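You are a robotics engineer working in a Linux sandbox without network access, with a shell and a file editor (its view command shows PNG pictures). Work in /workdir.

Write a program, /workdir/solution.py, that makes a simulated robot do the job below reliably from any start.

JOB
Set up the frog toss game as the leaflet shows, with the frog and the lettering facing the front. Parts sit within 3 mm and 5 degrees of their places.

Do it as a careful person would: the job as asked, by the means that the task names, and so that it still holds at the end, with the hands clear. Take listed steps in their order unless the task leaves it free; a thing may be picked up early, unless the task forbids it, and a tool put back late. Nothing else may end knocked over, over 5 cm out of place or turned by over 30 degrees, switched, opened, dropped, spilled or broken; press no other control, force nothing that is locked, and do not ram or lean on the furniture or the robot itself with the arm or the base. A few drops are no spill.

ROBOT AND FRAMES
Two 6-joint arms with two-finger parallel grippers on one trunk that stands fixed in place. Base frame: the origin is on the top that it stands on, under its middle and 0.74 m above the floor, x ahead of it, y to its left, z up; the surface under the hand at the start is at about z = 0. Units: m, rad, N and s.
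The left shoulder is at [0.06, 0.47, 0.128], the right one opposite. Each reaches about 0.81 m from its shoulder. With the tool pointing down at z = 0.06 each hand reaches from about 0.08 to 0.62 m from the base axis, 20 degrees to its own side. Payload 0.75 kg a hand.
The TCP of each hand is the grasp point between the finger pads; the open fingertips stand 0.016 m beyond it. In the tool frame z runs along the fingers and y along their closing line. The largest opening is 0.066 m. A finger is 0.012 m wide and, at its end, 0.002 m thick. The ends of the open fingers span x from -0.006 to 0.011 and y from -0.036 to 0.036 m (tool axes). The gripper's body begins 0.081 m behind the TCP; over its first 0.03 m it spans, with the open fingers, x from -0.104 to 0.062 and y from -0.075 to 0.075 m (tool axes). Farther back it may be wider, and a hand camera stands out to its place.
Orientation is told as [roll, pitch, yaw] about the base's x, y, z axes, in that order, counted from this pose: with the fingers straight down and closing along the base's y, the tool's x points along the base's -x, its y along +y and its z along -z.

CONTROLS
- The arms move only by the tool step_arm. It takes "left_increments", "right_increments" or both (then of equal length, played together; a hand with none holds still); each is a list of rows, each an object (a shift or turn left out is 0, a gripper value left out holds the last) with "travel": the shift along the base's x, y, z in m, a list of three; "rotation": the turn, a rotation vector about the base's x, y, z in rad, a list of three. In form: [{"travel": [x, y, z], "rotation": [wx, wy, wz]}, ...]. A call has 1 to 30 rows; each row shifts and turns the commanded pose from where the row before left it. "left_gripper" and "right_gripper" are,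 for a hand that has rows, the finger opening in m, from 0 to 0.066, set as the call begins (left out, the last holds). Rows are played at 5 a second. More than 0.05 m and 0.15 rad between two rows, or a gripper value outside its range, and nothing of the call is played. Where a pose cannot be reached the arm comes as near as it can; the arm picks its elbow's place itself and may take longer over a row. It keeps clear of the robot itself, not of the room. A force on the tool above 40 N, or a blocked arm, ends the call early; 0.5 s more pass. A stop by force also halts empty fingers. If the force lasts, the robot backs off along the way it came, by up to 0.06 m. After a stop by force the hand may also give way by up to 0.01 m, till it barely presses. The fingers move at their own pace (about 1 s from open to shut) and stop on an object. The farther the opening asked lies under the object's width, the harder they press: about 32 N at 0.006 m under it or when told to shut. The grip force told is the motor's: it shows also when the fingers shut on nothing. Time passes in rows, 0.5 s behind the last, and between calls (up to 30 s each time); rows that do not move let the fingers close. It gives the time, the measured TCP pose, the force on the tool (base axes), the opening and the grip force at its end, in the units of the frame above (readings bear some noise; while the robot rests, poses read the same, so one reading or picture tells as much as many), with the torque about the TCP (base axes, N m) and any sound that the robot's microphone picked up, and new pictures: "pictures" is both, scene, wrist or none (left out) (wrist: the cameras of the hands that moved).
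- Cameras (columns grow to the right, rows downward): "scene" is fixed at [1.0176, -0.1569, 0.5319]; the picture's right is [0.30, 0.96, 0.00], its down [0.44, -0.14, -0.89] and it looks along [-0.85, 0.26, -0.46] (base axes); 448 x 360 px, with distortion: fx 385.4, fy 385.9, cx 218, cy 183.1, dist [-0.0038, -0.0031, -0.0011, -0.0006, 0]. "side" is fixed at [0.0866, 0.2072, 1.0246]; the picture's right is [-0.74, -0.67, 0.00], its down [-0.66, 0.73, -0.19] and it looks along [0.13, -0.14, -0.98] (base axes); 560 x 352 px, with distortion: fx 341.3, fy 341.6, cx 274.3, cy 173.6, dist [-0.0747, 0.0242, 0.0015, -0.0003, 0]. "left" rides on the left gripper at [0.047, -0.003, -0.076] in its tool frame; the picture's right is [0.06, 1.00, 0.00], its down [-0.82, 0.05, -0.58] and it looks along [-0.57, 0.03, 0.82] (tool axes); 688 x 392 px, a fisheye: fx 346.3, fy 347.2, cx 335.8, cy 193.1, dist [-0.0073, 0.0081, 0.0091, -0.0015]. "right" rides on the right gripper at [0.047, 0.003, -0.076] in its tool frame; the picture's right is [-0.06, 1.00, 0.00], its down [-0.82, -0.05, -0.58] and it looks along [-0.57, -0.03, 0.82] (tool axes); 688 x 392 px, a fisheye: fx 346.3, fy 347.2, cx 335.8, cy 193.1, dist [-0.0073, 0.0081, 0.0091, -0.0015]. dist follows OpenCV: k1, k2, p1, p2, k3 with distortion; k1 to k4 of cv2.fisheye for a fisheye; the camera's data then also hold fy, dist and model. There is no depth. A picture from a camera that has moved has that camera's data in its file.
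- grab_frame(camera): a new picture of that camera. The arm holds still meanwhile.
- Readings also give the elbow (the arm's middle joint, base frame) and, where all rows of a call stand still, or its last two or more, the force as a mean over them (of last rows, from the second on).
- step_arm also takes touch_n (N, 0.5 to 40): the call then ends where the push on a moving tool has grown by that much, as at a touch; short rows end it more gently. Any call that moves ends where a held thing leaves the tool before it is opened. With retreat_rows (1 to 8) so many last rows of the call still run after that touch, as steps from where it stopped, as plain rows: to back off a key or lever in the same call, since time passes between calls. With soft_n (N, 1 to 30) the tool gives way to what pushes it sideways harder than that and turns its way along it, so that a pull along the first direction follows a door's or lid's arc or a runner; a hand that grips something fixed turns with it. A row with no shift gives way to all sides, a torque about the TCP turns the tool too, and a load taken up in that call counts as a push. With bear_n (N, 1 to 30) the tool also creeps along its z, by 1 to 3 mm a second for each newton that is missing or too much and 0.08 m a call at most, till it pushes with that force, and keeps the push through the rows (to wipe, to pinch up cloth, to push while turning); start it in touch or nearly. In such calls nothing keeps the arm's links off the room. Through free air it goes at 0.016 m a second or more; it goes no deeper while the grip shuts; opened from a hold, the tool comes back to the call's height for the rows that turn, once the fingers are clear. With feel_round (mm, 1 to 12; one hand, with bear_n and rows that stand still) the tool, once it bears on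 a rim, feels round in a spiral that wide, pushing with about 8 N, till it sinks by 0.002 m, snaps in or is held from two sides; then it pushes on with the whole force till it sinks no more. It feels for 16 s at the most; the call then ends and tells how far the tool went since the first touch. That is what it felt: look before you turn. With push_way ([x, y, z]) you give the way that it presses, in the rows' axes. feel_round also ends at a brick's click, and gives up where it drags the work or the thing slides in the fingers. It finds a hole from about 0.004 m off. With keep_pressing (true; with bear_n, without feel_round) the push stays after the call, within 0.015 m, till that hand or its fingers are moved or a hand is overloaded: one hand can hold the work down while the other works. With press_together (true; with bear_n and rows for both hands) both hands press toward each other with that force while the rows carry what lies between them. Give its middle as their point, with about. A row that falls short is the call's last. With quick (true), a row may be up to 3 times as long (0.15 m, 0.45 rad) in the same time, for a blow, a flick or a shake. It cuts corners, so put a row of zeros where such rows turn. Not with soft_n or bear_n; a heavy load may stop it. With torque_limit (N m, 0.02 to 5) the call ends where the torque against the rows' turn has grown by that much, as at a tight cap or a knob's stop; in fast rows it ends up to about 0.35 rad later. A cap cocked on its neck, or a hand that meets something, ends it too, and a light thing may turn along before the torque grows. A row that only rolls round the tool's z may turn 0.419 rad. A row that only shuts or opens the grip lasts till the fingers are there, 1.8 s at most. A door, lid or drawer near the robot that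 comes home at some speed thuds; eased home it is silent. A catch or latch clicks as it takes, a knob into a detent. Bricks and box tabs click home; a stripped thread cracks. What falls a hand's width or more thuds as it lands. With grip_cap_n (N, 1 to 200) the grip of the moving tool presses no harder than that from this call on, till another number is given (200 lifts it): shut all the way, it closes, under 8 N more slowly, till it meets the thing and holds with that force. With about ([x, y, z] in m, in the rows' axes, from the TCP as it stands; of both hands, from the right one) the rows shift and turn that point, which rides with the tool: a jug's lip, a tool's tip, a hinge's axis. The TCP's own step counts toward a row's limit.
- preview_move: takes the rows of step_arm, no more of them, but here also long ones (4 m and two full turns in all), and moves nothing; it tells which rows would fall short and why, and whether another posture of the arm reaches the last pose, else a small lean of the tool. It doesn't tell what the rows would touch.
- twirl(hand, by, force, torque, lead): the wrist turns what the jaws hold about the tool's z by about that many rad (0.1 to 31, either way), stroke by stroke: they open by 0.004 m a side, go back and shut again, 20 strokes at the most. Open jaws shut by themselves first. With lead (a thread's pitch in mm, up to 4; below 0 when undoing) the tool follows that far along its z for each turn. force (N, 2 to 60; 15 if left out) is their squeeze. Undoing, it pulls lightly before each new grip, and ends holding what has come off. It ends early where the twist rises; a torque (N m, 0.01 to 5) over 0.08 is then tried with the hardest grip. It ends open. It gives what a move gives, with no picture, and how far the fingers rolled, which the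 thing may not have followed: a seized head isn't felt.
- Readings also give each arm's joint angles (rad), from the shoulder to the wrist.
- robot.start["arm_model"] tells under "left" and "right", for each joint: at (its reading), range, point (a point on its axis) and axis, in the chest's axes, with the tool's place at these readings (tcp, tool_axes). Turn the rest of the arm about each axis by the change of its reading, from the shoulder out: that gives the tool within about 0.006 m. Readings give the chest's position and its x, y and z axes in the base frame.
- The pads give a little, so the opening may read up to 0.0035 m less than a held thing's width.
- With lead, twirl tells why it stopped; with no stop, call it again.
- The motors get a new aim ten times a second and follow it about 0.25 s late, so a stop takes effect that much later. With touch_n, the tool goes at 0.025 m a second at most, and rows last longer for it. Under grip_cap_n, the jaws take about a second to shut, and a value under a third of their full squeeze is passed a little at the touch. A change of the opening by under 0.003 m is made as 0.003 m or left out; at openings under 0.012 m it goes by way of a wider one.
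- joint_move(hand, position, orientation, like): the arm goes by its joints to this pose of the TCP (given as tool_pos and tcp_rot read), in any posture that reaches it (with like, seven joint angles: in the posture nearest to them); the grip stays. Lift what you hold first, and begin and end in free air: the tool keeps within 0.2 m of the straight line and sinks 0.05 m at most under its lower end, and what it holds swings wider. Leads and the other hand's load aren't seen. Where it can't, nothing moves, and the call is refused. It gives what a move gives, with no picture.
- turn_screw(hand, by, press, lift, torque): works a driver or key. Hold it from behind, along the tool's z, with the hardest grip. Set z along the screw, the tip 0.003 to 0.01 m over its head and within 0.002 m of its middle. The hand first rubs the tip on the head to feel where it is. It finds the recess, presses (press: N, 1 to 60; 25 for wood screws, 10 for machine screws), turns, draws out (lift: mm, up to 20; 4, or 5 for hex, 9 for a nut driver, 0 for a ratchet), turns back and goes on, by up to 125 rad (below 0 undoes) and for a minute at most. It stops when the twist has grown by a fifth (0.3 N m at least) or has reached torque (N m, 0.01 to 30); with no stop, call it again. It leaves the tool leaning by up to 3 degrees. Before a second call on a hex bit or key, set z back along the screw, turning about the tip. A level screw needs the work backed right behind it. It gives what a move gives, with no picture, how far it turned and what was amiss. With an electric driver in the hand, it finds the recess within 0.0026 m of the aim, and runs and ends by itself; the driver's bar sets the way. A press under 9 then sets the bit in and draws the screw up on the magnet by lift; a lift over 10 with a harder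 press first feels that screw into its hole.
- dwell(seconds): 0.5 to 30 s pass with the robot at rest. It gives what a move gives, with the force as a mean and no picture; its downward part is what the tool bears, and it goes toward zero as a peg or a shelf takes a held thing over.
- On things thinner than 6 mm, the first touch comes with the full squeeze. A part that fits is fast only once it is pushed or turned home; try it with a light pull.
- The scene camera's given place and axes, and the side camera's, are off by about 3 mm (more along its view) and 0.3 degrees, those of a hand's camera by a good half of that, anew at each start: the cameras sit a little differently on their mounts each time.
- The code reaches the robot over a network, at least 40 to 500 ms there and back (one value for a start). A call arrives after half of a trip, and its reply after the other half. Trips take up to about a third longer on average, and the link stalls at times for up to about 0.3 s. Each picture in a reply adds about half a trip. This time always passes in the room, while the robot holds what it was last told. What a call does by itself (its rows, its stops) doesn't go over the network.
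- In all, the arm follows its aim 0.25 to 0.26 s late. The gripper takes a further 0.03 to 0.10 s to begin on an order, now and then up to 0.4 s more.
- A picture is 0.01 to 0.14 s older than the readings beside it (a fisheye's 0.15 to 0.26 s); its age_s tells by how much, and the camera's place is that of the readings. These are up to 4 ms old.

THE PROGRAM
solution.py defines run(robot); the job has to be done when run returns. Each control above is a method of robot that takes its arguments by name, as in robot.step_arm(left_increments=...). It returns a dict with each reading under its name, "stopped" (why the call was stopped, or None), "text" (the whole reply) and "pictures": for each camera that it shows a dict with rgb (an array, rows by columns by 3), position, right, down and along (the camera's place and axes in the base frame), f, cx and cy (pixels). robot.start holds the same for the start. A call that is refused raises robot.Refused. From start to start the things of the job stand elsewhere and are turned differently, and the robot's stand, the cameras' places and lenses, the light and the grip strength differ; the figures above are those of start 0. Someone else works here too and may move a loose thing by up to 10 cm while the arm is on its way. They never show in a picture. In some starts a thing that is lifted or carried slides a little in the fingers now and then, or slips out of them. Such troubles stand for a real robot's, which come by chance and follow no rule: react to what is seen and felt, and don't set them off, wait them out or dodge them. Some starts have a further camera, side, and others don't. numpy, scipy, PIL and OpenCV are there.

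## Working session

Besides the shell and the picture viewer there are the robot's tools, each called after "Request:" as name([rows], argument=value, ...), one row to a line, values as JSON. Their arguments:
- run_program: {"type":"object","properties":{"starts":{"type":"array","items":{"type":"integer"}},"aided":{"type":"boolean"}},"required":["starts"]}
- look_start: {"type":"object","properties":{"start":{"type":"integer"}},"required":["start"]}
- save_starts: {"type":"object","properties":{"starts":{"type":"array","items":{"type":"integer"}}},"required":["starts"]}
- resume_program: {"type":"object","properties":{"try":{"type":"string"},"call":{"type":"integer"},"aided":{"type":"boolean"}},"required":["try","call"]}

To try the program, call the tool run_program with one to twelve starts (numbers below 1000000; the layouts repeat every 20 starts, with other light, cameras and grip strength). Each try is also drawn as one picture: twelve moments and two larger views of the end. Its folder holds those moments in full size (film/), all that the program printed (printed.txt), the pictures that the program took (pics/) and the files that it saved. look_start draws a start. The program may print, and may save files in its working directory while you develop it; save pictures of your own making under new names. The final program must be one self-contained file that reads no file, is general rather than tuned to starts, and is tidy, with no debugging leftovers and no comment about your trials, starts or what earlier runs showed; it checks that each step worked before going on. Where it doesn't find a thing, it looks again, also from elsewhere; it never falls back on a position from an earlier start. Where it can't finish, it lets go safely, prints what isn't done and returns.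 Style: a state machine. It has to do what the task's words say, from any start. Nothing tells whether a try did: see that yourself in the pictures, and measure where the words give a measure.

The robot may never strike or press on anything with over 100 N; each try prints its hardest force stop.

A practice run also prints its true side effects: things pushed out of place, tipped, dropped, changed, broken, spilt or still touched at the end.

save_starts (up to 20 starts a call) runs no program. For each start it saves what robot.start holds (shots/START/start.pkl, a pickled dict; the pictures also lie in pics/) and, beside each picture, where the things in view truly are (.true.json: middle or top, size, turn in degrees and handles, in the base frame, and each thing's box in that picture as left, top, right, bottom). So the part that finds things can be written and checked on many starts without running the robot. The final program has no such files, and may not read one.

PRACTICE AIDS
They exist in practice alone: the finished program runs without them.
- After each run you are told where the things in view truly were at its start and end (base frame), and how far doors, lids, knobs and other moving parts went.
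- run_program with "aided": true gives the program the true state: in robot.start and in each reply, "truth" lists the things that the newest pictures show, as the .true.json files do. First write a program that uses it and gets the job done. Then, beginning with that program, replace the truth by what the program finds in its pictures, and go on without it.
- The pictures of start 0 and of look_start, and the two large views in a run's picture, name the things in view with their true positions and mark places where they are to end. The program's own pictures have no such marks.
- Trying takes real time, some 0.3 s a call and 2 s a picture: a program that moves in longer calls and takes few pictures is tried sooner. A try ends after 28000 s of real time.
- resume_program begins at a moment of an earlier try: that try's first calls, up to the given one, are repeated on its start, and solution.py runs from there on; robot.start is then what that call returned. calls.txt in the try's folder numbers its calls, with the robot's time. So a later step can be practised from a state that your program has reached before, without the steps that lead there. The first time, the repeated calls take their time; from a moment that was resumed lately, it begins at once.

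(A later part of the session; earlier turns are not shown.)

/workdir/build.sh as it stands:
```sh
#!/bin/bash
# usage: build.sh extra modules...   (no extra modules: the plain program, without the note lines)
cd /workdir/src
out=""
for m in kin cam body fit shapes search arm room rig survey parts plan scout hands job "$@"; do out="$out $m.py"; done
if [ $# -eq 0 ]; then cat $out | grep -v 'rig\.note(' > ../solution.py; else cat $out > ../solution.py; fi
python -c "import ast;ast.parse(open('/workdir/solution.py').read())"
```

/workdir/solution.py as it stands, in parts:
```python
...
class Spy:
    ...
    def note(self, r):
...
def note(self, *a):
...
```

```bash
cd /workdir && grep -n "" runs/028_start209/notes.txt | sed -n '/second side wall/,$p' | cut -c1-200 | tail -90
```

```text
232: 607 c296 p143 STATE find second side wall
233: 616 c298 p145 refit second side wall 0.772 [113 117] [139 159] [0.9 0.1 -0.2 -4.5 -1.7 -0.8]
234: 616 c298 p145 placing 0.844
235: 616 c298 p145 STATE carry second side wall
236: 616 c298 p145 placing 0.844
237: 626 c300 p145 STATE insert second side wall
238: 634 c304 p148 table 0.974 [125  62] [0.1 0.0 -0.0 0.0 -0.0 0.4]
239: 634 c304 p148 refit second side wall 0.773 [67 32] [92 36] [-0.2 0.1 0.5 1.7 2.7 -5.5]
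240: 634 c304 p148 above [-2.2 -11.5 34.3 -1.2 -11.6 34.3] [10.5 1.9 -8.8] F [-0.5 -0.3 1.5]
241: 637 c308 p150 table 0.949 [85 46] [0.0 -0.1 0.0 -0.0 -0.0 0.2]
242: 637 c308 p150 refit second side wall 0.647 [52 23] [87 29] [0.1 0.3 -0.2 2.7 -1.0 -0.1]
243: 637 c308 p150 probe [-0.7 1.0 20.1 -0.6 1.0 20.0] [4.7 2.0 -0.4] F [1.4 0.7 3.2]
244: 642 c313 p152 table 0.92 [85 41] [-0.0 -0.0 -0.0 0.0 -0.0 -0.1]
245: 642 c313 p152 refit second side wall 0.406 [19 22] [71 30] [0.4 -0.2 0.3 -3.5 -0.1 -0.2]
246: 642 c313 p152 search second side wall None
247: 642 c313 p152 TROUBLE the second side wall is not seen in the hand
248: 642 c313 p152 STATE recover second side wall
249: 647 c315 p152 STATE offer second side wall
250: 665 c319 p152 STATE find second side wall
251: 673 c321 p154 refit second side wall 0.836 [ 88 126] [109 147] [0.2 0.4 -0.7 3.8 10.4 3.9]
252: 673 c321 p154 placing 0.851
253: 673 c321 p154 STATE pick second side wall
254: 673 c321 p154 choice right 0.009 0.029 4.97 [37.0 0.0 50.2] [-0.9 0.0 -0.5]
255: 676 c322 p154 choice right 0.009 0.029 5.1 [37.0 0.0 50.2] [-0.7 0.0 -0.7]
256: 676 c322 p154 choice right 0.009 0.029 5.76 [37.0 0.0 50.2] [-0.9 0.0 -0.5]
257: 676 c322 p154 TROUBLE there is no way to take the second side wall
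258: 676 c322 p154 STATE recover second side wall
259: 676 c322 p154 STATE offer second side wall
260: 695 c324 p154 STATE find second side wall
261: 702 c326 p156 refit second side wall 0.772 [112 138] [150 174] [1.0 -0.2 -0.5 -2.2 -15.3 2.1]
262: 702 c326 p156 placing 0.843
263: 702 c326 p156 STATE pick second side wall
264: 702 c326 p156 choice right 0.009 0.029 5.21 [62.0 0.0 57.6] [-0.9 0.0 -0.5]
265: 706 c327 p156 choice right 0.009 0.029 5.41 [37.0 0.0 50.2] [-0.9 0.0 -0.5]
266: 706 c327 p156 choice right 0.009 0.029 5.44 [62.0 0.0 57.6] [-0.7 0.0 -0.7]
267: 706 c327 p156 TROUBLE there is no way to take the second side wall
268: 706 c327 p156 STATE recover second side wall
269: 706 c327 p156 STATE offer second side wall
270: 720 c328 p156 STATE find second side wall
271: 737 c331 p158 refit second side wall 0.844 [104 128] [119 156] [0.5 0.3 -1.6 10.3 14.1 5.4]
272: 737 c331 p158 placing 0.866
273: 737 c331 p158 STATE pick second side wall
274: 737 c331 p158 choice right 0.009 0.029 4.89 [37.0 0.0 50.2] [-0.9 0.0 -0.5]
275: 740 c332 p158 choice right 0.009 0.029 5.03 [37.0 0.0 50.2] [-0.7 0.0 -0.7]
276: 740 c332 p158 choice right 0.009 0.029 5.69 [37.0 0.0 50.2] [-0.9 0.0 -0.5]
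277: 740 c332 p158 TROUBLE there is no way to take the second side wall
278: 740 c332 p158 STATE recover second side wall
279: 740 c332 p158 STATE set_down second side wall
280: 758 c336 p158 STATE find second side wall
281: 766 c338 p160 refit second side wall 0.875 [146 128] [160 153] [0.6 -0.9 0.3 -4.9 0.5 -9.3]
282: 766 c338 p160 STATE pick second side wall
283: 766 c338 p160 choice left 0.009 0.029 1.38 [12.0 0.0 42.8] [0.3 0.0 -1.0]
284: 784 c341 p161 refit second side wall 0.866 [ 76 146 127] [ 90 160 153] [0.0 0.0 0.1 0.7 -0.2 -0.9]
285: 791 c348 p161 closed second side wall 0.009 0.008 [0.7 0.3 -0.7 1.5 -0.1 1.3]
286: 794 c350 p162 refit second side wall 0.826 [57] [69] [-0.0 0.9 -0.2 12.3 1.0 1.4]
287: 794 c350 p162 STATE carry second side wall
288: 794 c350 p162 placing 0.683
289: 808 c353 p162 STATE insert second side wall
290: 814 c356 p165 table 0.846 [122  71] [-0.2 0.2 0.0 -0.0 -0.0 0.3]
291: 814 c356 p165 refit second side wall 0.711 [67 51] [95 71] [0.2 0.1 0.7 4.4 -7.6 -1.1]
292: 814 c356 p165 above [-2.0 -10.0 33.7 -2.0 -10.0 35.3] [12.4 -10.8 0.3] F [-0.6 0.4 2.7]
293: 817 c360 p167 table 0.855 [99 72] [-0.4 0.0 0.0 -0.0 -0.0 0.0]
294: 817 c360 p167 refit second side wall 0.65 [50 56] [94 69] [0.5 -0.0 0.3 -3.2 0.1 0.2]
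295: 817 c360 p167 probe [-1.4 1.3 21.1 -0.7 1.3 21.1] [-0.8 -0.5 -5.9] F [-0.6 -0.8 2.7]
296: 821 c365 p169 table 0.822 [78 70] [0.1 0.0 0.0 -0.0 -0.0 0.5]
297: 821 c365 p169 refit second side wall 0.651 [39 60] [84 68] [0.0 0.2 -0.3 1.3 -2.5 -1.0]
298: 821 c365 p169 probe [0.1 -0.1 10.6 0.2 -0.1 11.2] [7.1 -4.1 -0.8] F [1.3 -1.0 3.1]
299: 823 c368 p171 table 0.748 [61 61] [0.2 -0.0 0.0 -0.0 -0.0 -0.2]
300: 823 c368 p171 refit second side wall 0.783 [52 67] [84 68] [0.2 0.2 -0.3 -1.6 4.4 -1.1]
301: 823 c368 p171 down [0.0 -0.1 0.6 0.2 -0.1 0.5] [-1.1 0.9 -1.1] F [0.6 -0.2 8.8]
302: 823 c368 p171 STATE release second side wall
303: 827 c372 p173 table 0.685 [53 69] [-0.1 0.1 0.0 -0.0 -0.0 -0.2]
304: 827 c372 p173 refit second side wall 0.775 [51 90] [92 90] [-0.2 0.0 -0.1 0.7 -1.9 0.3]
305: 827 c372 p173 placed second side wall [-0.2 -0.2 0.5 -0.5 -1.0 -0.6]
306: 827 c372 p173 STATE choose second side wall
307: 827 c372 p173 STATE inspect None
308: 859 c379 p176 table 0.875 [136  70  94] [-0.2 -0.2 0.0 0.0 -0.0 -0.4]
309: 859 c379 p176 refit frog 0.791 [93 85 87] [102 118 115] [0.1 -0.6 0.2 -4.9 -7.1 -4.4]
310: 859 c379 p176 refit mill stand 0.893 [123 138 149] [137 152 170] [0.3 0.1 0.1 1.1 0.5 7.1]
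311: 859 c379 p176 refit mill wheel 0.885 [119  92  97] [135 106 107] [-0.0 0.2 -0.0 -6.0 50.2 1.4]
312: 859 c379 p176 refit first hoop 0.96 [113  94 103] [115 100 108] [0.2 -0.0 0.0 7.8 -1.3 2.4]
313: 859 c379 p176 refit second hoop 0.958 [91 96 90] [ 91 102  96] [0.0 -0.0 -0.2 4.1 2.6 -0.5]
314: 859 c379 p176 refit back wall 0.95 [27 78 46] [29 79 51] [0.5 -0.0 -0.3 -1.2 0.6 -1.6]
315: 859 c379 p176 lettering -0.831 494 1105
316: 859 c379 p176 lettering -0.39 222 561
317: 859 c379 p176 refit first side wall 0.918 [ 9 53 27] [ 9 56 32] [-0.6 0.3 -0.7 18.0 1.1 6.7]
318: 859 c379 p176 refit second side wall 0.94 [68 81 22] [72 83 27] [-0.1 0.4 -0.2 2.0 3.2 1.6]
319: 859 c379 p176 STATE choose None
320: 859 c379 p176 STATE finish None
321: 859 c379 p176 STATE withdraw None
```

```bash
cd /workdir && python lg.py 028_start209 1 2 688 150 150b 151 151b 2>&1 | tail -3; cat lg.py | head -40
```

```text
# tools for the logs of x_dev runs
from off import *
import sys,time
exec(''.join(open('/workdir/src/'+f+'.py').read() for f in ('parts','plan','scout','hands','job')))
Rig.note=lambda *a:None
def openlog(d):
    if not os.path.isdir(d): d=sorted(glob.glob(f'runs/*{d}'))[-1]
    D=pickle.load(open(d+'/log.pkl','rb'))
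    if 'left' not in D['start']['pictures']: D['start']=pickle.load(open(sorted(glob.glob('runs/*_'+d.split('_')[-1]+'/log.pkl'))[0],'rb'))['start']
    job=Job(Fake(D["start"]));job.room=job.rig.room;job.room.fixed.pop('unseen')
    for a,o,b,m in zip(job.rig.arms,D['offset'],D['base'],D['mount']): a.offset,a.base,a.mount=o,b,m
    job.D=D;return job
def at(job,k):
    d=job.D['log'][k];rig=job.rig
    for n,T in d['things'].items(): job.room.things[n].T=T
    for a,q,o,l in zip(rig.arms,d['q'],d['openings'],d['load']):
        a.reading=q-a.offset;a.goal=a.q;a.opening=o;a.load=l and job.room.things[l]
        if l: a.grasp=inv(a.load.T)@a.tool;a.width=o
    v=rig.view(rig.arms[d['side']=='right'],cv2.imdecode(d['jpg'],1));v.tag=d['tag'];return v
def snap(v,reaches=(8,5,3,3)):
    "correct the camera by the table"
    v.doubt=spread(.002,.008);F=fit(TABLE,v.room['game table'][1],spread(1e-5,1e-5),[v],'game table',reaches);v.camera=F.cameras[0];v.doubt=F.covariance[6:,6:];return v
if __name__=='__main__':
    # lg.py run scale cols size k k k ... ; size 0 = whole picture
    job=openlog(sys.argv[1]);sc=float(sys.argv[2]);size=int(sys.argv[4]);ims=[]
    for k in sys.argv[5:]:
        bare=k.endswith('b');k=int(k.rstrip('b'));v=at(job,k);name=' '.join(v.tag.split()[1:]);t=job.room.things.get(name)
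        ok=t is not None and t.T is not None
        im=draw(v,[(t.body,t.T,name)] if ok and not bare else [],sc,t.centre if ok and size else None,size,gamma=.8)
        cv2.putText(im,f'{k}{v.tag} {v.arm.side[0]}',(3,12),0,.45,(0,255,255),1);ims.append(im)
    mont(ims,'v/a.png',cols=int(sys.argv[3]))
```

```bash
cd /workdir && cat src/rig.py src/room.py
```

```text
# ---------------------------------------------------------------- moving and looking

class Rig:
    """Drives the arms and takes pictures, and keeps the room up to date."""

    def __init__(self, robot, things):
        self.robot = robot
        self.arms = [Arm(side, robot.start) for side in ("left", "right")]
        self.room = Room(self.arms, things)

    def read(self, reply):
        for arm in self.arms:
            arm.read(reply)
            if arm.load:
                arm.load.T = arm.tool @ inv(arm.grasp)

    def view(self, arm, rgb):
        """A picture of a hand's camera, taken as the arms now stand."""
        view = View(rgb, arm.lens, arm.tool @ arm.mount, arm.blind())
        view.arm, view.reading = arm, arm.reading
        view.robot = self.room.other(arm).solids()
        return self.furnish([view])[0]

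    def furnish(self, views):
        """Tell views where things are now known to stand."""
        for view in views:
            view.room = {**self.room.solids(), **view.robot}
            view.room.pop("unseen", None)
        return views

    def holder(self, thing):
        """The arm that holds a thing, or None."""
        return next((arm for arm in self.arms if arm.load and arm.load is thing), None)

    def put(self, thing, T):
        """Take note of a thing's pose, also in the hand that holds it."""
        thing.T, arm = T, self.holder(thing)
        if arm:
            arm.grasp = inv(T) @ arm.tool

    def take_aim(self, arm):
        """Make the controller's aim known again; the hand has to be in free air."""
        aim = arm.aim_for(arm.q, 0)
        T = arm.as_drawn(aim)
        try:
            self.read(self.robot.joint_move(
                hand=arm.side, position=T[:3, 3].tolist(), like=np.insert(aim * arm.signs, 2, 0).tolist(),
                orientation=Rotation.from_matrix(T[:3, :3] @ TOOL_DOWN).as_euler("xyz").tolist()))
            arm.aim = aim
        except self.robot.Refused:
            pass
        arm.aim_known = True

    def drive(self, paths, grips=None, look=False):
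        """Play joint paths {arm: postures}, set openings {arm: m}; with look, return each moved hand's view."""
        rows = {arm: arm.rows(path) for arm, path in paths.items()}
        n = max(1, max(map(len, rows.values())) + 2 * look)
        rows = {arm: r + [{}] * (n - len(r)) for arm, r in rows.items()}
        calls = np.array_split(np.arange(n), (n + 29) // 30)
        for call in calls:
            order = {arm.side + "_increments": [r[k] for k in call] for arm, r in rows.items()}
            order.update({arm.side + "_gripper": float(opening) for arm, opening in (grips or {}).items()})
            if look and call is calls[-1]:
                order["pictures"] = "wrist"
            reply = self.robot.step_arm(**order)
            self.read(reply)
            self.check(reply, paths)
        return [self.view(arm, reply["pictures"][arm.side]["rgb"]) for arm in paths] if look else None

    def check(self, reply, moving):
        """Raise Trouble if a move was cut short or a hand has lost its part."""
        trouble = reply["stopped"] or next((line for line in reply["text"].splitlines() if "out of reach" in line), "")
        if trouble:
            for arm in moving:
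                arm.lose_aim()
        for arm in self.arms:
            told = f"{arm.side} hand): the held thing left" in trouble
            if arm.load and (told or arm.opening < min(0.001, arm.width - 0.004)):
                part, arm.load, arm.aim_known = arm.load, None, False
                part.T, part.last_seen = None, part.centre
                raise Trouble(f"the {part.name} slipped out of the {arm.side} hand")
        if trouble:
            raise Trouble(trouble)

    def grip(self, arm, opening):
        if abs(opening - arm.opening) > 0.001:
            self.drive({arm: []}, {arm: opening})

    def look(self, arm):
        return self.view(arm, self.robot.grab_frame(camera=arm.side)["pictures"][arm.side]["rgb"])

    def rest_posture(self, arm):
        side = np.sign(arm.shoulder[1])
        return arm.solve(pose((0.25, 0.4 * side, 0.3), Rz(-0.3 * side) @ TOOL_DOWN))

    def path(self, arm, goal):
        """Rows' postures of a free way to a goal; an empty other hand makes way if it has to."""
        corners = self.room.route(arm, goal)
        other = self.room.other(arm)
        if corners is None and not other.load and norm(other.goal - self.rest_posture(other)) > 0.01:
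            way_out = self.room.route(other, self.rest_posture(other))
            if way_out is not None:
                self.drive({other: timed(other, way_out, 0.04)})
                corners = self.room.route(arm, goal)
        if corners is None:
            corners = self.room.route(arm, goal, margin=0.012)
        if corners is None:
            raise NoWay(f"no free way for the {arm.side} hand")
        return timed(arm, corners, 0.03 if arm.load else 0.04)

    def go(self, arm, goal, opening=None, look=False):
        """Travel through free air; the fingers go to an opening on the way."""
        if not arm.aim_known and self.room.gap(arm, arm.q)[0] > 0.02:
            self.take_aim(arm)
        was = arm.opening
        arm.opening = max(was, opening or 0)
        try:
            path = self.path(arm, goal)
        finally:
            arm.opening = was
        arm.trim *= 0.5
        views = self.drive({arm: path}, None if opening is None else {arm: opening}, look=look)
        return views[0] if look else None

    def observe(self, arm, points, distances, liking, skip=(), dip=0.35):
        """Go where the open hand's camera sees some points well; its view, or None if it can't get there."""
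        for q in self.room.viewpoints(arm, points, distances, liking, skip, not self.room.other(arm).load, dip=dip):
            try:
                return self.go(arm, q, WIDE, look=True)
            except NoWay:
                continue
        return None

    def park(self, arm):
        if norm(arm.goal - self.rest_posture(arm)) > 0.01:
            self.go(arm, self.rest_posture(arm))

    def line(self, arm, T, pace=0.008):
        """Move the tool straight to a pose."""
        start = arm.at(arm.goal)
        change = twist(T, start)
        n = int(max(norm(change[:3]), 0.2 * norm(change[3:])) / pace) + 1
        path = arm.solve(between(start, T, np.arange(1, n + 1) / n))
        if arm.slack(path).min() < min(-0.09, arm.slack(arm.goal)) or np.abs(np.diff([arm.goal, *path], axis=0)).max() > 0.4:
            raise NoWay(f"the {arm.side} hand can't move straight there")
        self.drive({arm: path})

    def settle(self, arm, T, tolerance, point):
        """Nudge the joints, a few times at most, until a point of the tool is within a tolerance of where pose T puts it."""
        for _ in range(4):
            if max(norm(apply(T, point) - apply(arm.tool, point)), 0.08 * angle(T, arm.tool)) < tolerance:
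                break
            arm.trim += 0.6 * np.clip(arm.goal - arm.q, -0.02, 0.02) * np.abs(arm.way)
            self.drive({arm: [arm.solve(T)]})


# ---------------------------------------------------------------- the room, and ways through it

class Thing:
    """Something on the desk, with its pose once that is known, and the turns that leave it looking the same."""

    def __init__(self, name, body, twins=()):
        self.name, self.body = name, body
        self.twins = [np.eye(4)] + [pose(R=R) for R in twins]
        self.paint = body.paints[0]
        self.T, self.last_seen = None, None

    @property
    def points(self):
        return self.body.skin(0.007 if self.body.radius < 0.08 else 0.016)

    @property
    def centre(self):
        return apply(self.T, self.body.middle)


def gaps(P, solids, desk=True, reach=0.06):
    """For each set of points in P (sets, points, 3): how near it comes to the solids, at most reach."""
    gap = np.minimum(P[..., 2].min(1), reach) if desk else np.full(len(P), reach)
    middle = (P.min(1) + P.max(1)) / 2
    radius = norm(P.max(1) - middle)
    for body, T in solids:
        back = inv(T)
        centre = apply(back, middle)
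        sets = np.flatnonzero(norm(centre - centre.clip(body.low, body.high)) < radius + reach)
        local = P[sets] @ back[:3, :3].T + back[:3, 3]
        near = np.all((local > body.low - reach) & (local < body.high + reach), -1)
        if near.any():
            d = np.full(near.shape, reach)
            d[near] = body.distance(local[near])
            gap[sets] = np.minimum(gap[sets], d.min(1))
    return gap


class Room:
    """What is known to stand where, and which postures and ways of the arms are free."""

    def __init__(self, arms, things):
        self.arms = arms
        self.things = {thing.name: thing for thing in things}
        self.fixed = {"pole": (POLE, pose()), **{arm.side + " base": (ARM_BASE, pose(arm.shoulder)) for arm in arms}}
        self.fixed["unseen"] = UNSEEN, pose()
        self.random = np.random.default_rng(0)

    def other(self, arm):
        return self.arms[arm is self.arms[0]]

    def solids(self, skip=()):
        known = {t.name: (t.body, t.T) for t in self.things.values() if t.T is not None and t not in skip}
        return {**self.fixed, **known}

    def could_lie(self, thing, T):
        """Whether a thing in a pose would rest on something, without being inside it or in its very place."""
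        P = apply(T, thing.points)
        solids = [(t.body, t.T) for t in self.things.values() if t.T is not None and t is not thing]
        gap = gaps(P[:, None], solids)
        sunk = np.mean(gap[thing.points[:, 2] >= 0] < -0.005)  # pegs may be in their slots
        return P[:, 2].min() > -0.01 and gap.min() < 0.03 and sunk < 0.18 and np.mean(gap < 0.001) < 0.7

    def heights(self, P, skip=()):
        """The height of what lies on the desk at each of some points."""
        eye = P.mean(0) + 10 * UP
        rays = unit(P - eye)
        far = np.min([body.first_hit(apply(inv(T), eye), rays @ T[:3, :3])[0]
                      for body, T in self.solids(skip).values()], axis=0)
        return np.maximum(eye[2] + far * rays[:, 2], 0)

    def obstacles(self, arm, skip=(), alone=False):
        """What an arm must keep off; alone leaves out the other arm and its load, which can make way."""
        other = self.other(arm)
        solids = self.solids((*skip, arm.load, other.load if alone else None))
        return list(solids.values()) + ([] if alone else list(other.solids().values()))

    def gap(self, arm, Q, opening=None, skip=(), alone=False, loaded=True):
        """How near the arm, with what it holds, comes to anything at each of the postures Q."""
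        Q = np.atleast_2d(Q)
        opening, tools, other = arm.opening if opening is None else opening, arm.at(Q), self.other(arm)
        points, own = hand_points(opening), [(hand_body(round(1000 * opening)), np.eye(4))]
        if loaded and arm.load:
            points = np.vstack([points, apply(inv(arm.grasp), arm.load.points)])
            own.append((arm.load.body, inv(arm.grasp)))
        obstacles = self.obstacles(arm, skip, alone)
        gap = np.minimum(gaps(apply(tools, points), obstacles), self.link_gap(arm, Q, obstacles))
        if alone:
            return gap
        # The other hand's fingertips are fine enough to pass between the points.
        tips = hand_points(other.opening)
        return np.minimum(gap, gaps(apply(inv(tools) @ other.tool, tips[tips[:, 2] > 0.014]), own, False))

    def link_gap(self, arm, Q, obstacles):
        return gaps(arm.link_points(Q), [s for s in obstacles if s is not self.fixed[arm.side + " base"]], reach=0.1) - 0.04

    def route(self, arm, goal, margin=0.025, tries=150):
        """Joint-space corners of a free way to a posture, or None."""
        ends = np.array([arm.goal, goal])
        tools = arm.at(ends)
        end_gaps = self.gap(arm, ends)
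        if end_gaps[1] < 0.002:
            return None

        def free(Q):
            away = norm(arm.at(Q)[:, None, :3, 3] - tools[:, :3, 3])
            needed = np.minimum(margin, (end_gaps - 0.002 + 0.2 * away).min(1))
            return (self.gap(arm, Q) >= needed) & (arm.slack(Q) > min(0, arm.slack(ends).min()) - 0.02)

        def toward(a, b):
            """How far the straight way from a to b is free: b itself, a posture short of it, or None."""
            Q = np.linspace(a, b, int(np.abs((b - a) * arm.LEVER).sum() / np.clip(1.5 * end_gaps.min(), 0.008, 0.02)) + 2)
            for first in range(1, len(Q), 12):
                blocked = first + np.flatnonzero(~free(Q[first:first + 12]))
                if len(blocked):
                    return Q[blocked[0] - 2] if blocked[0] > 2 else None
            return b

        def grow(tree, q):
            branch = min(tree, key=lambda branch: norm((branch[-1] - q) * arm.LEVER))
            end = toward(branch[-1], q)
            if end is not None:
                tree.append(branch + [end])
            return end

        def straighten(way):
            kept = [0]
            while kept[-1] < len(way) - 1:
                kept.append(next((k for k in range(len(way) - 1, kept[-1] + 1, -1)
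                                  if toward(way[kept[-1]], way[k]) is way[k]), kept[-1] + 1))
            return [way[k] for k in kept]

        if toward(ends[0], goal) is goal:
            return list(ends)
        # Two trees of free ways grow from the ends, first up and back, then at random, until they meet.
        trees = [[[q]] for q in ends]
        stops = [arm.solve(moved(T, lift * way)) for lift in (0.06, 0.13) for T in tools for way in (UP, -T[:3, 2])]
        for k in range(tries):
            one = k // 2 % 2
            mix = ends[0] + (ends[1] - ends[0]) * self.random.uniform(0, 1, 6)
            if k < len(stops):
                q = stops[k]
            elif k % 2:
                q = arm.solve(moved(arm.at(mix), self.random.uniform((-0.08, -0.08, 0), (0.05, 0.08, 0.2))))
            else:
                q = (mix if k % 3 else ends[one]) + self.random.normal(size=6) * 0.08 / arm.LEVER
            end = grow(trees[one], q)
            if end is not None and grow(trees[1 - one], end) is end:
                way = straighten(trees[0][-1] + trees[1][-1][-2::-1])
                return straighten([p for a, b in zip(way, way[1:]) for p in (a, (a + b) / 2)] + way[-1:])
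        return None

    def viewpoints(self, arm, points, distances, liking, skip=(), alone=False, count=6, dip=0.35):
        """Postures from which the open hand's camera sees the points, the best first.

        liking rates the directions toward the camera and the postures. The points lie dip rad off the fingers' line.
        """
        centre = points.mean(0)
        far, turn, rise, spin = grid(distances, np.arange(16) * np.pi / 8, np.radians([20, 32, 45, 58, 72, 86]),
                                     np.arange(12) * np.pi / 6)
        R = Rz(turn) @ Ry(rise - np.pi / 2) @ Rz(spin) @ TOOL_DOWN
        toward = -R[:, :, 2]
        R = R @ Ry(dip)
        T = pose(centre + toward * far[:, None] - R @ arm.mount[:3, 3], R)
        Q = arm.solve(T)
        score = (liking(toward, Q) - 0.25 * norm((Q - arm.goal) * arm.LEVER) - 1.5 * (far - min(distances))
                 - 0.5 * np.maximum(0.15 - arm.slack(Q), 0))
        order = np.argsort(-score)
        order = order[(arm.slack(Q[order]) > 0.02) & (T[order, 2, 3] > 0.06)]
        view = View(None, arm.lens, None, arm.blind(WIDE))
        view.room = dict(enumerate(s for s in self.obstacles(arm, skip, alone) if s[0] is not UNSEEN))
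        rated = []
        for batch in np.array_split(order, len(order) // 60 + 1):
            if len(batch) == 0 or len(rated) >= count and sorted(rated)[-count][0] > score[batch[0]]:
                break
            for k, gap in zip(batch, self.gap(arm, Q[batch], WIDE, alone=alone)):
                view.camera = T[k] @ arm.mount
                seen = view.sees(points).mean() if gap > 0.022 else 0
                if seen > 0.3:
                    rated.append((score[k] + 2.5 * (seen - 1) - 10 * max(0.04 - gap, 0), k))
        return [Q[k] for _, k in sorted(rated, reverse=True)[:count]]
```

View /workdir/v/a.png

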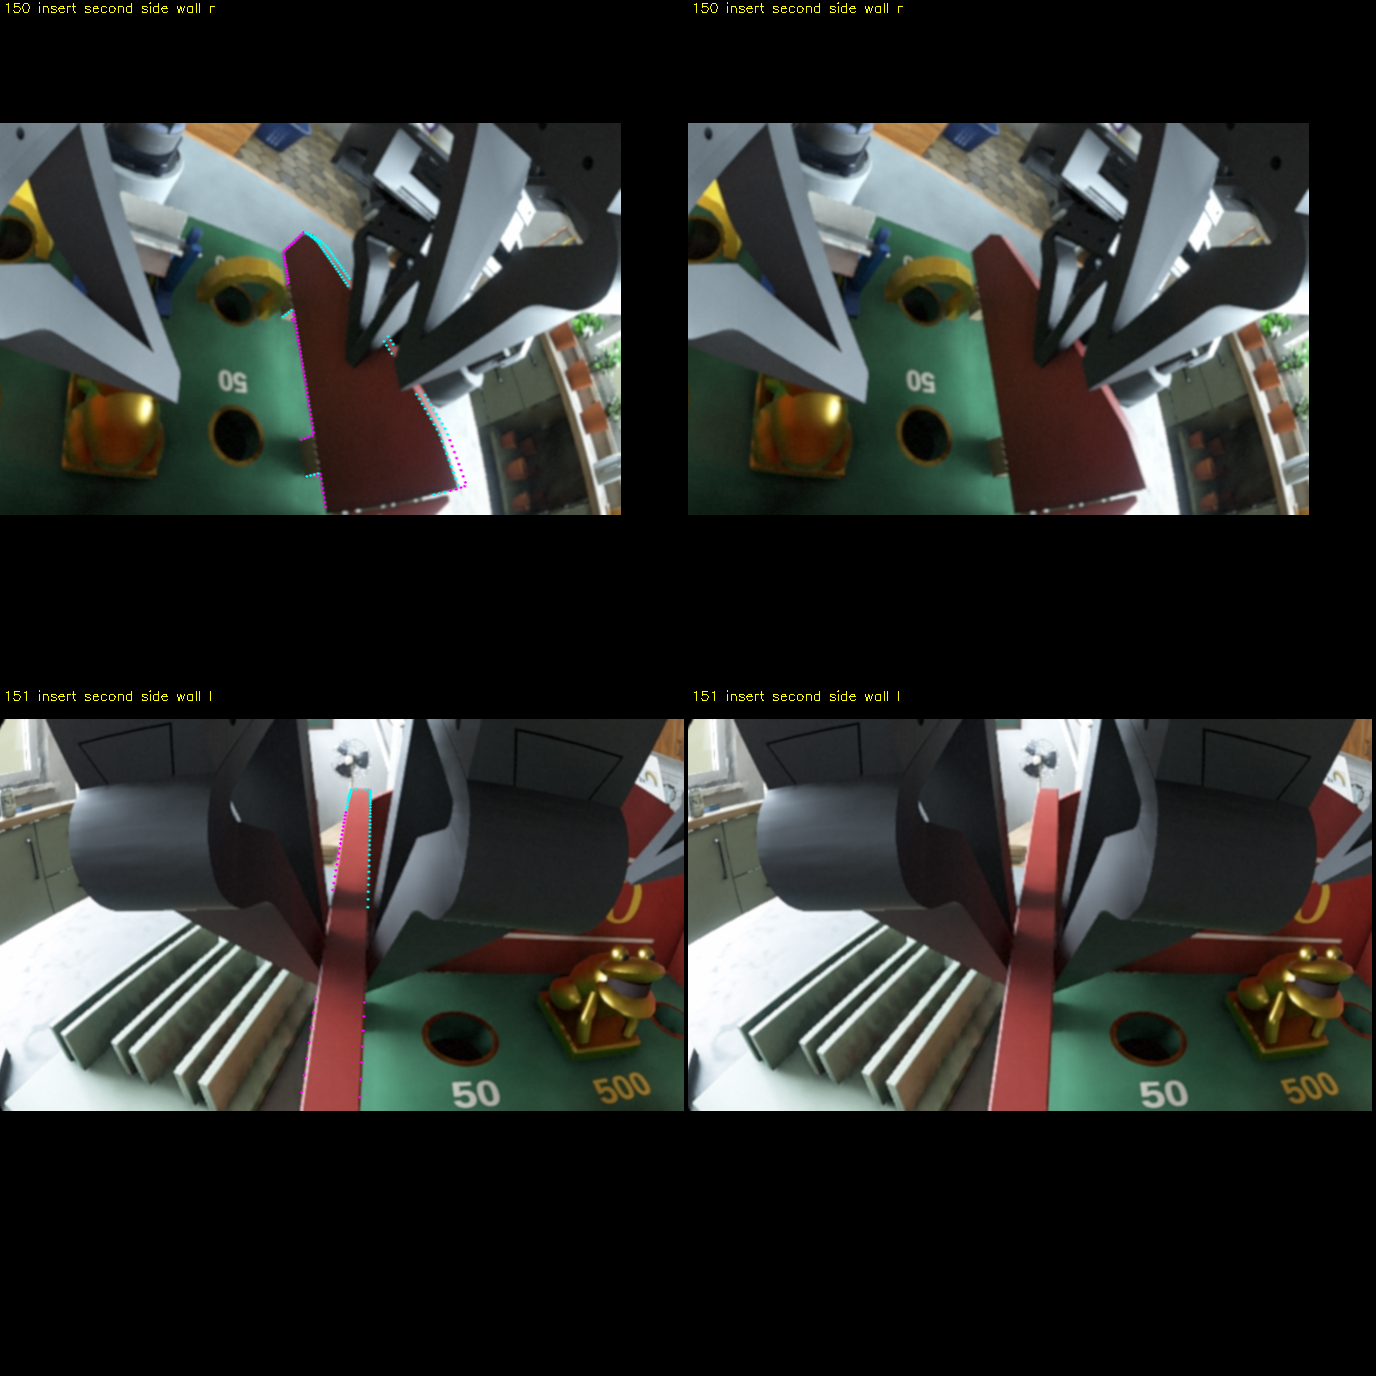

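```bash
cd /workdir && cp -r src /tmp/src_028 && ./build.sh && grep -c "note(" solution.py; wc solution.py; grep -n "truth\|open(\|pickle\|\.load(" solution.py | head; head -40 solution.py; cp solution.py /tmp/plain_028.py
```

```text
0
  2568  16062 126853 solution.py
"""Sets up the frog toss game with two arms and their hand cameras.

The hands look over the desk, and the arms are calibrated on the game table. Then each part goes
through the same states: find, pick, hand over if need be, carry, insert, release, check.
All poses are 4 x 4 matrices in the base frame, in metres, unless said otherwise.
"""
from contextlib import suppress
from functools import lru_cache
from itertools import combinations

import cv2
import numpy as np
from scipy.optimize import least_squares
from scipy.spatial import ConvexHull
from scipy.spatial.transform import Rotation


# ---------------------------------------------------------------- poses, one or many at a time

UP = np.array([0.0, 0.0, 1.0])
TOOL_DOWN = np.diag([-1.0, 1.0, -1.0])


def norm(v):
    return np.linalg.norm(v, axis=-1)


def unit(v):
    v = np.asarray(v, float)
    return v / np.maximum(norm(v), 1e-12)[..., None]


def rot(w):
    """Rotation matrix of a rotation vector."""
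    return Rotation.from_rotvec(np.array(w, float)).as_matrix()


def rotvec(R):
    return Rotation.from_matrix(R[..., :3, :3]).as_rotvec()
```

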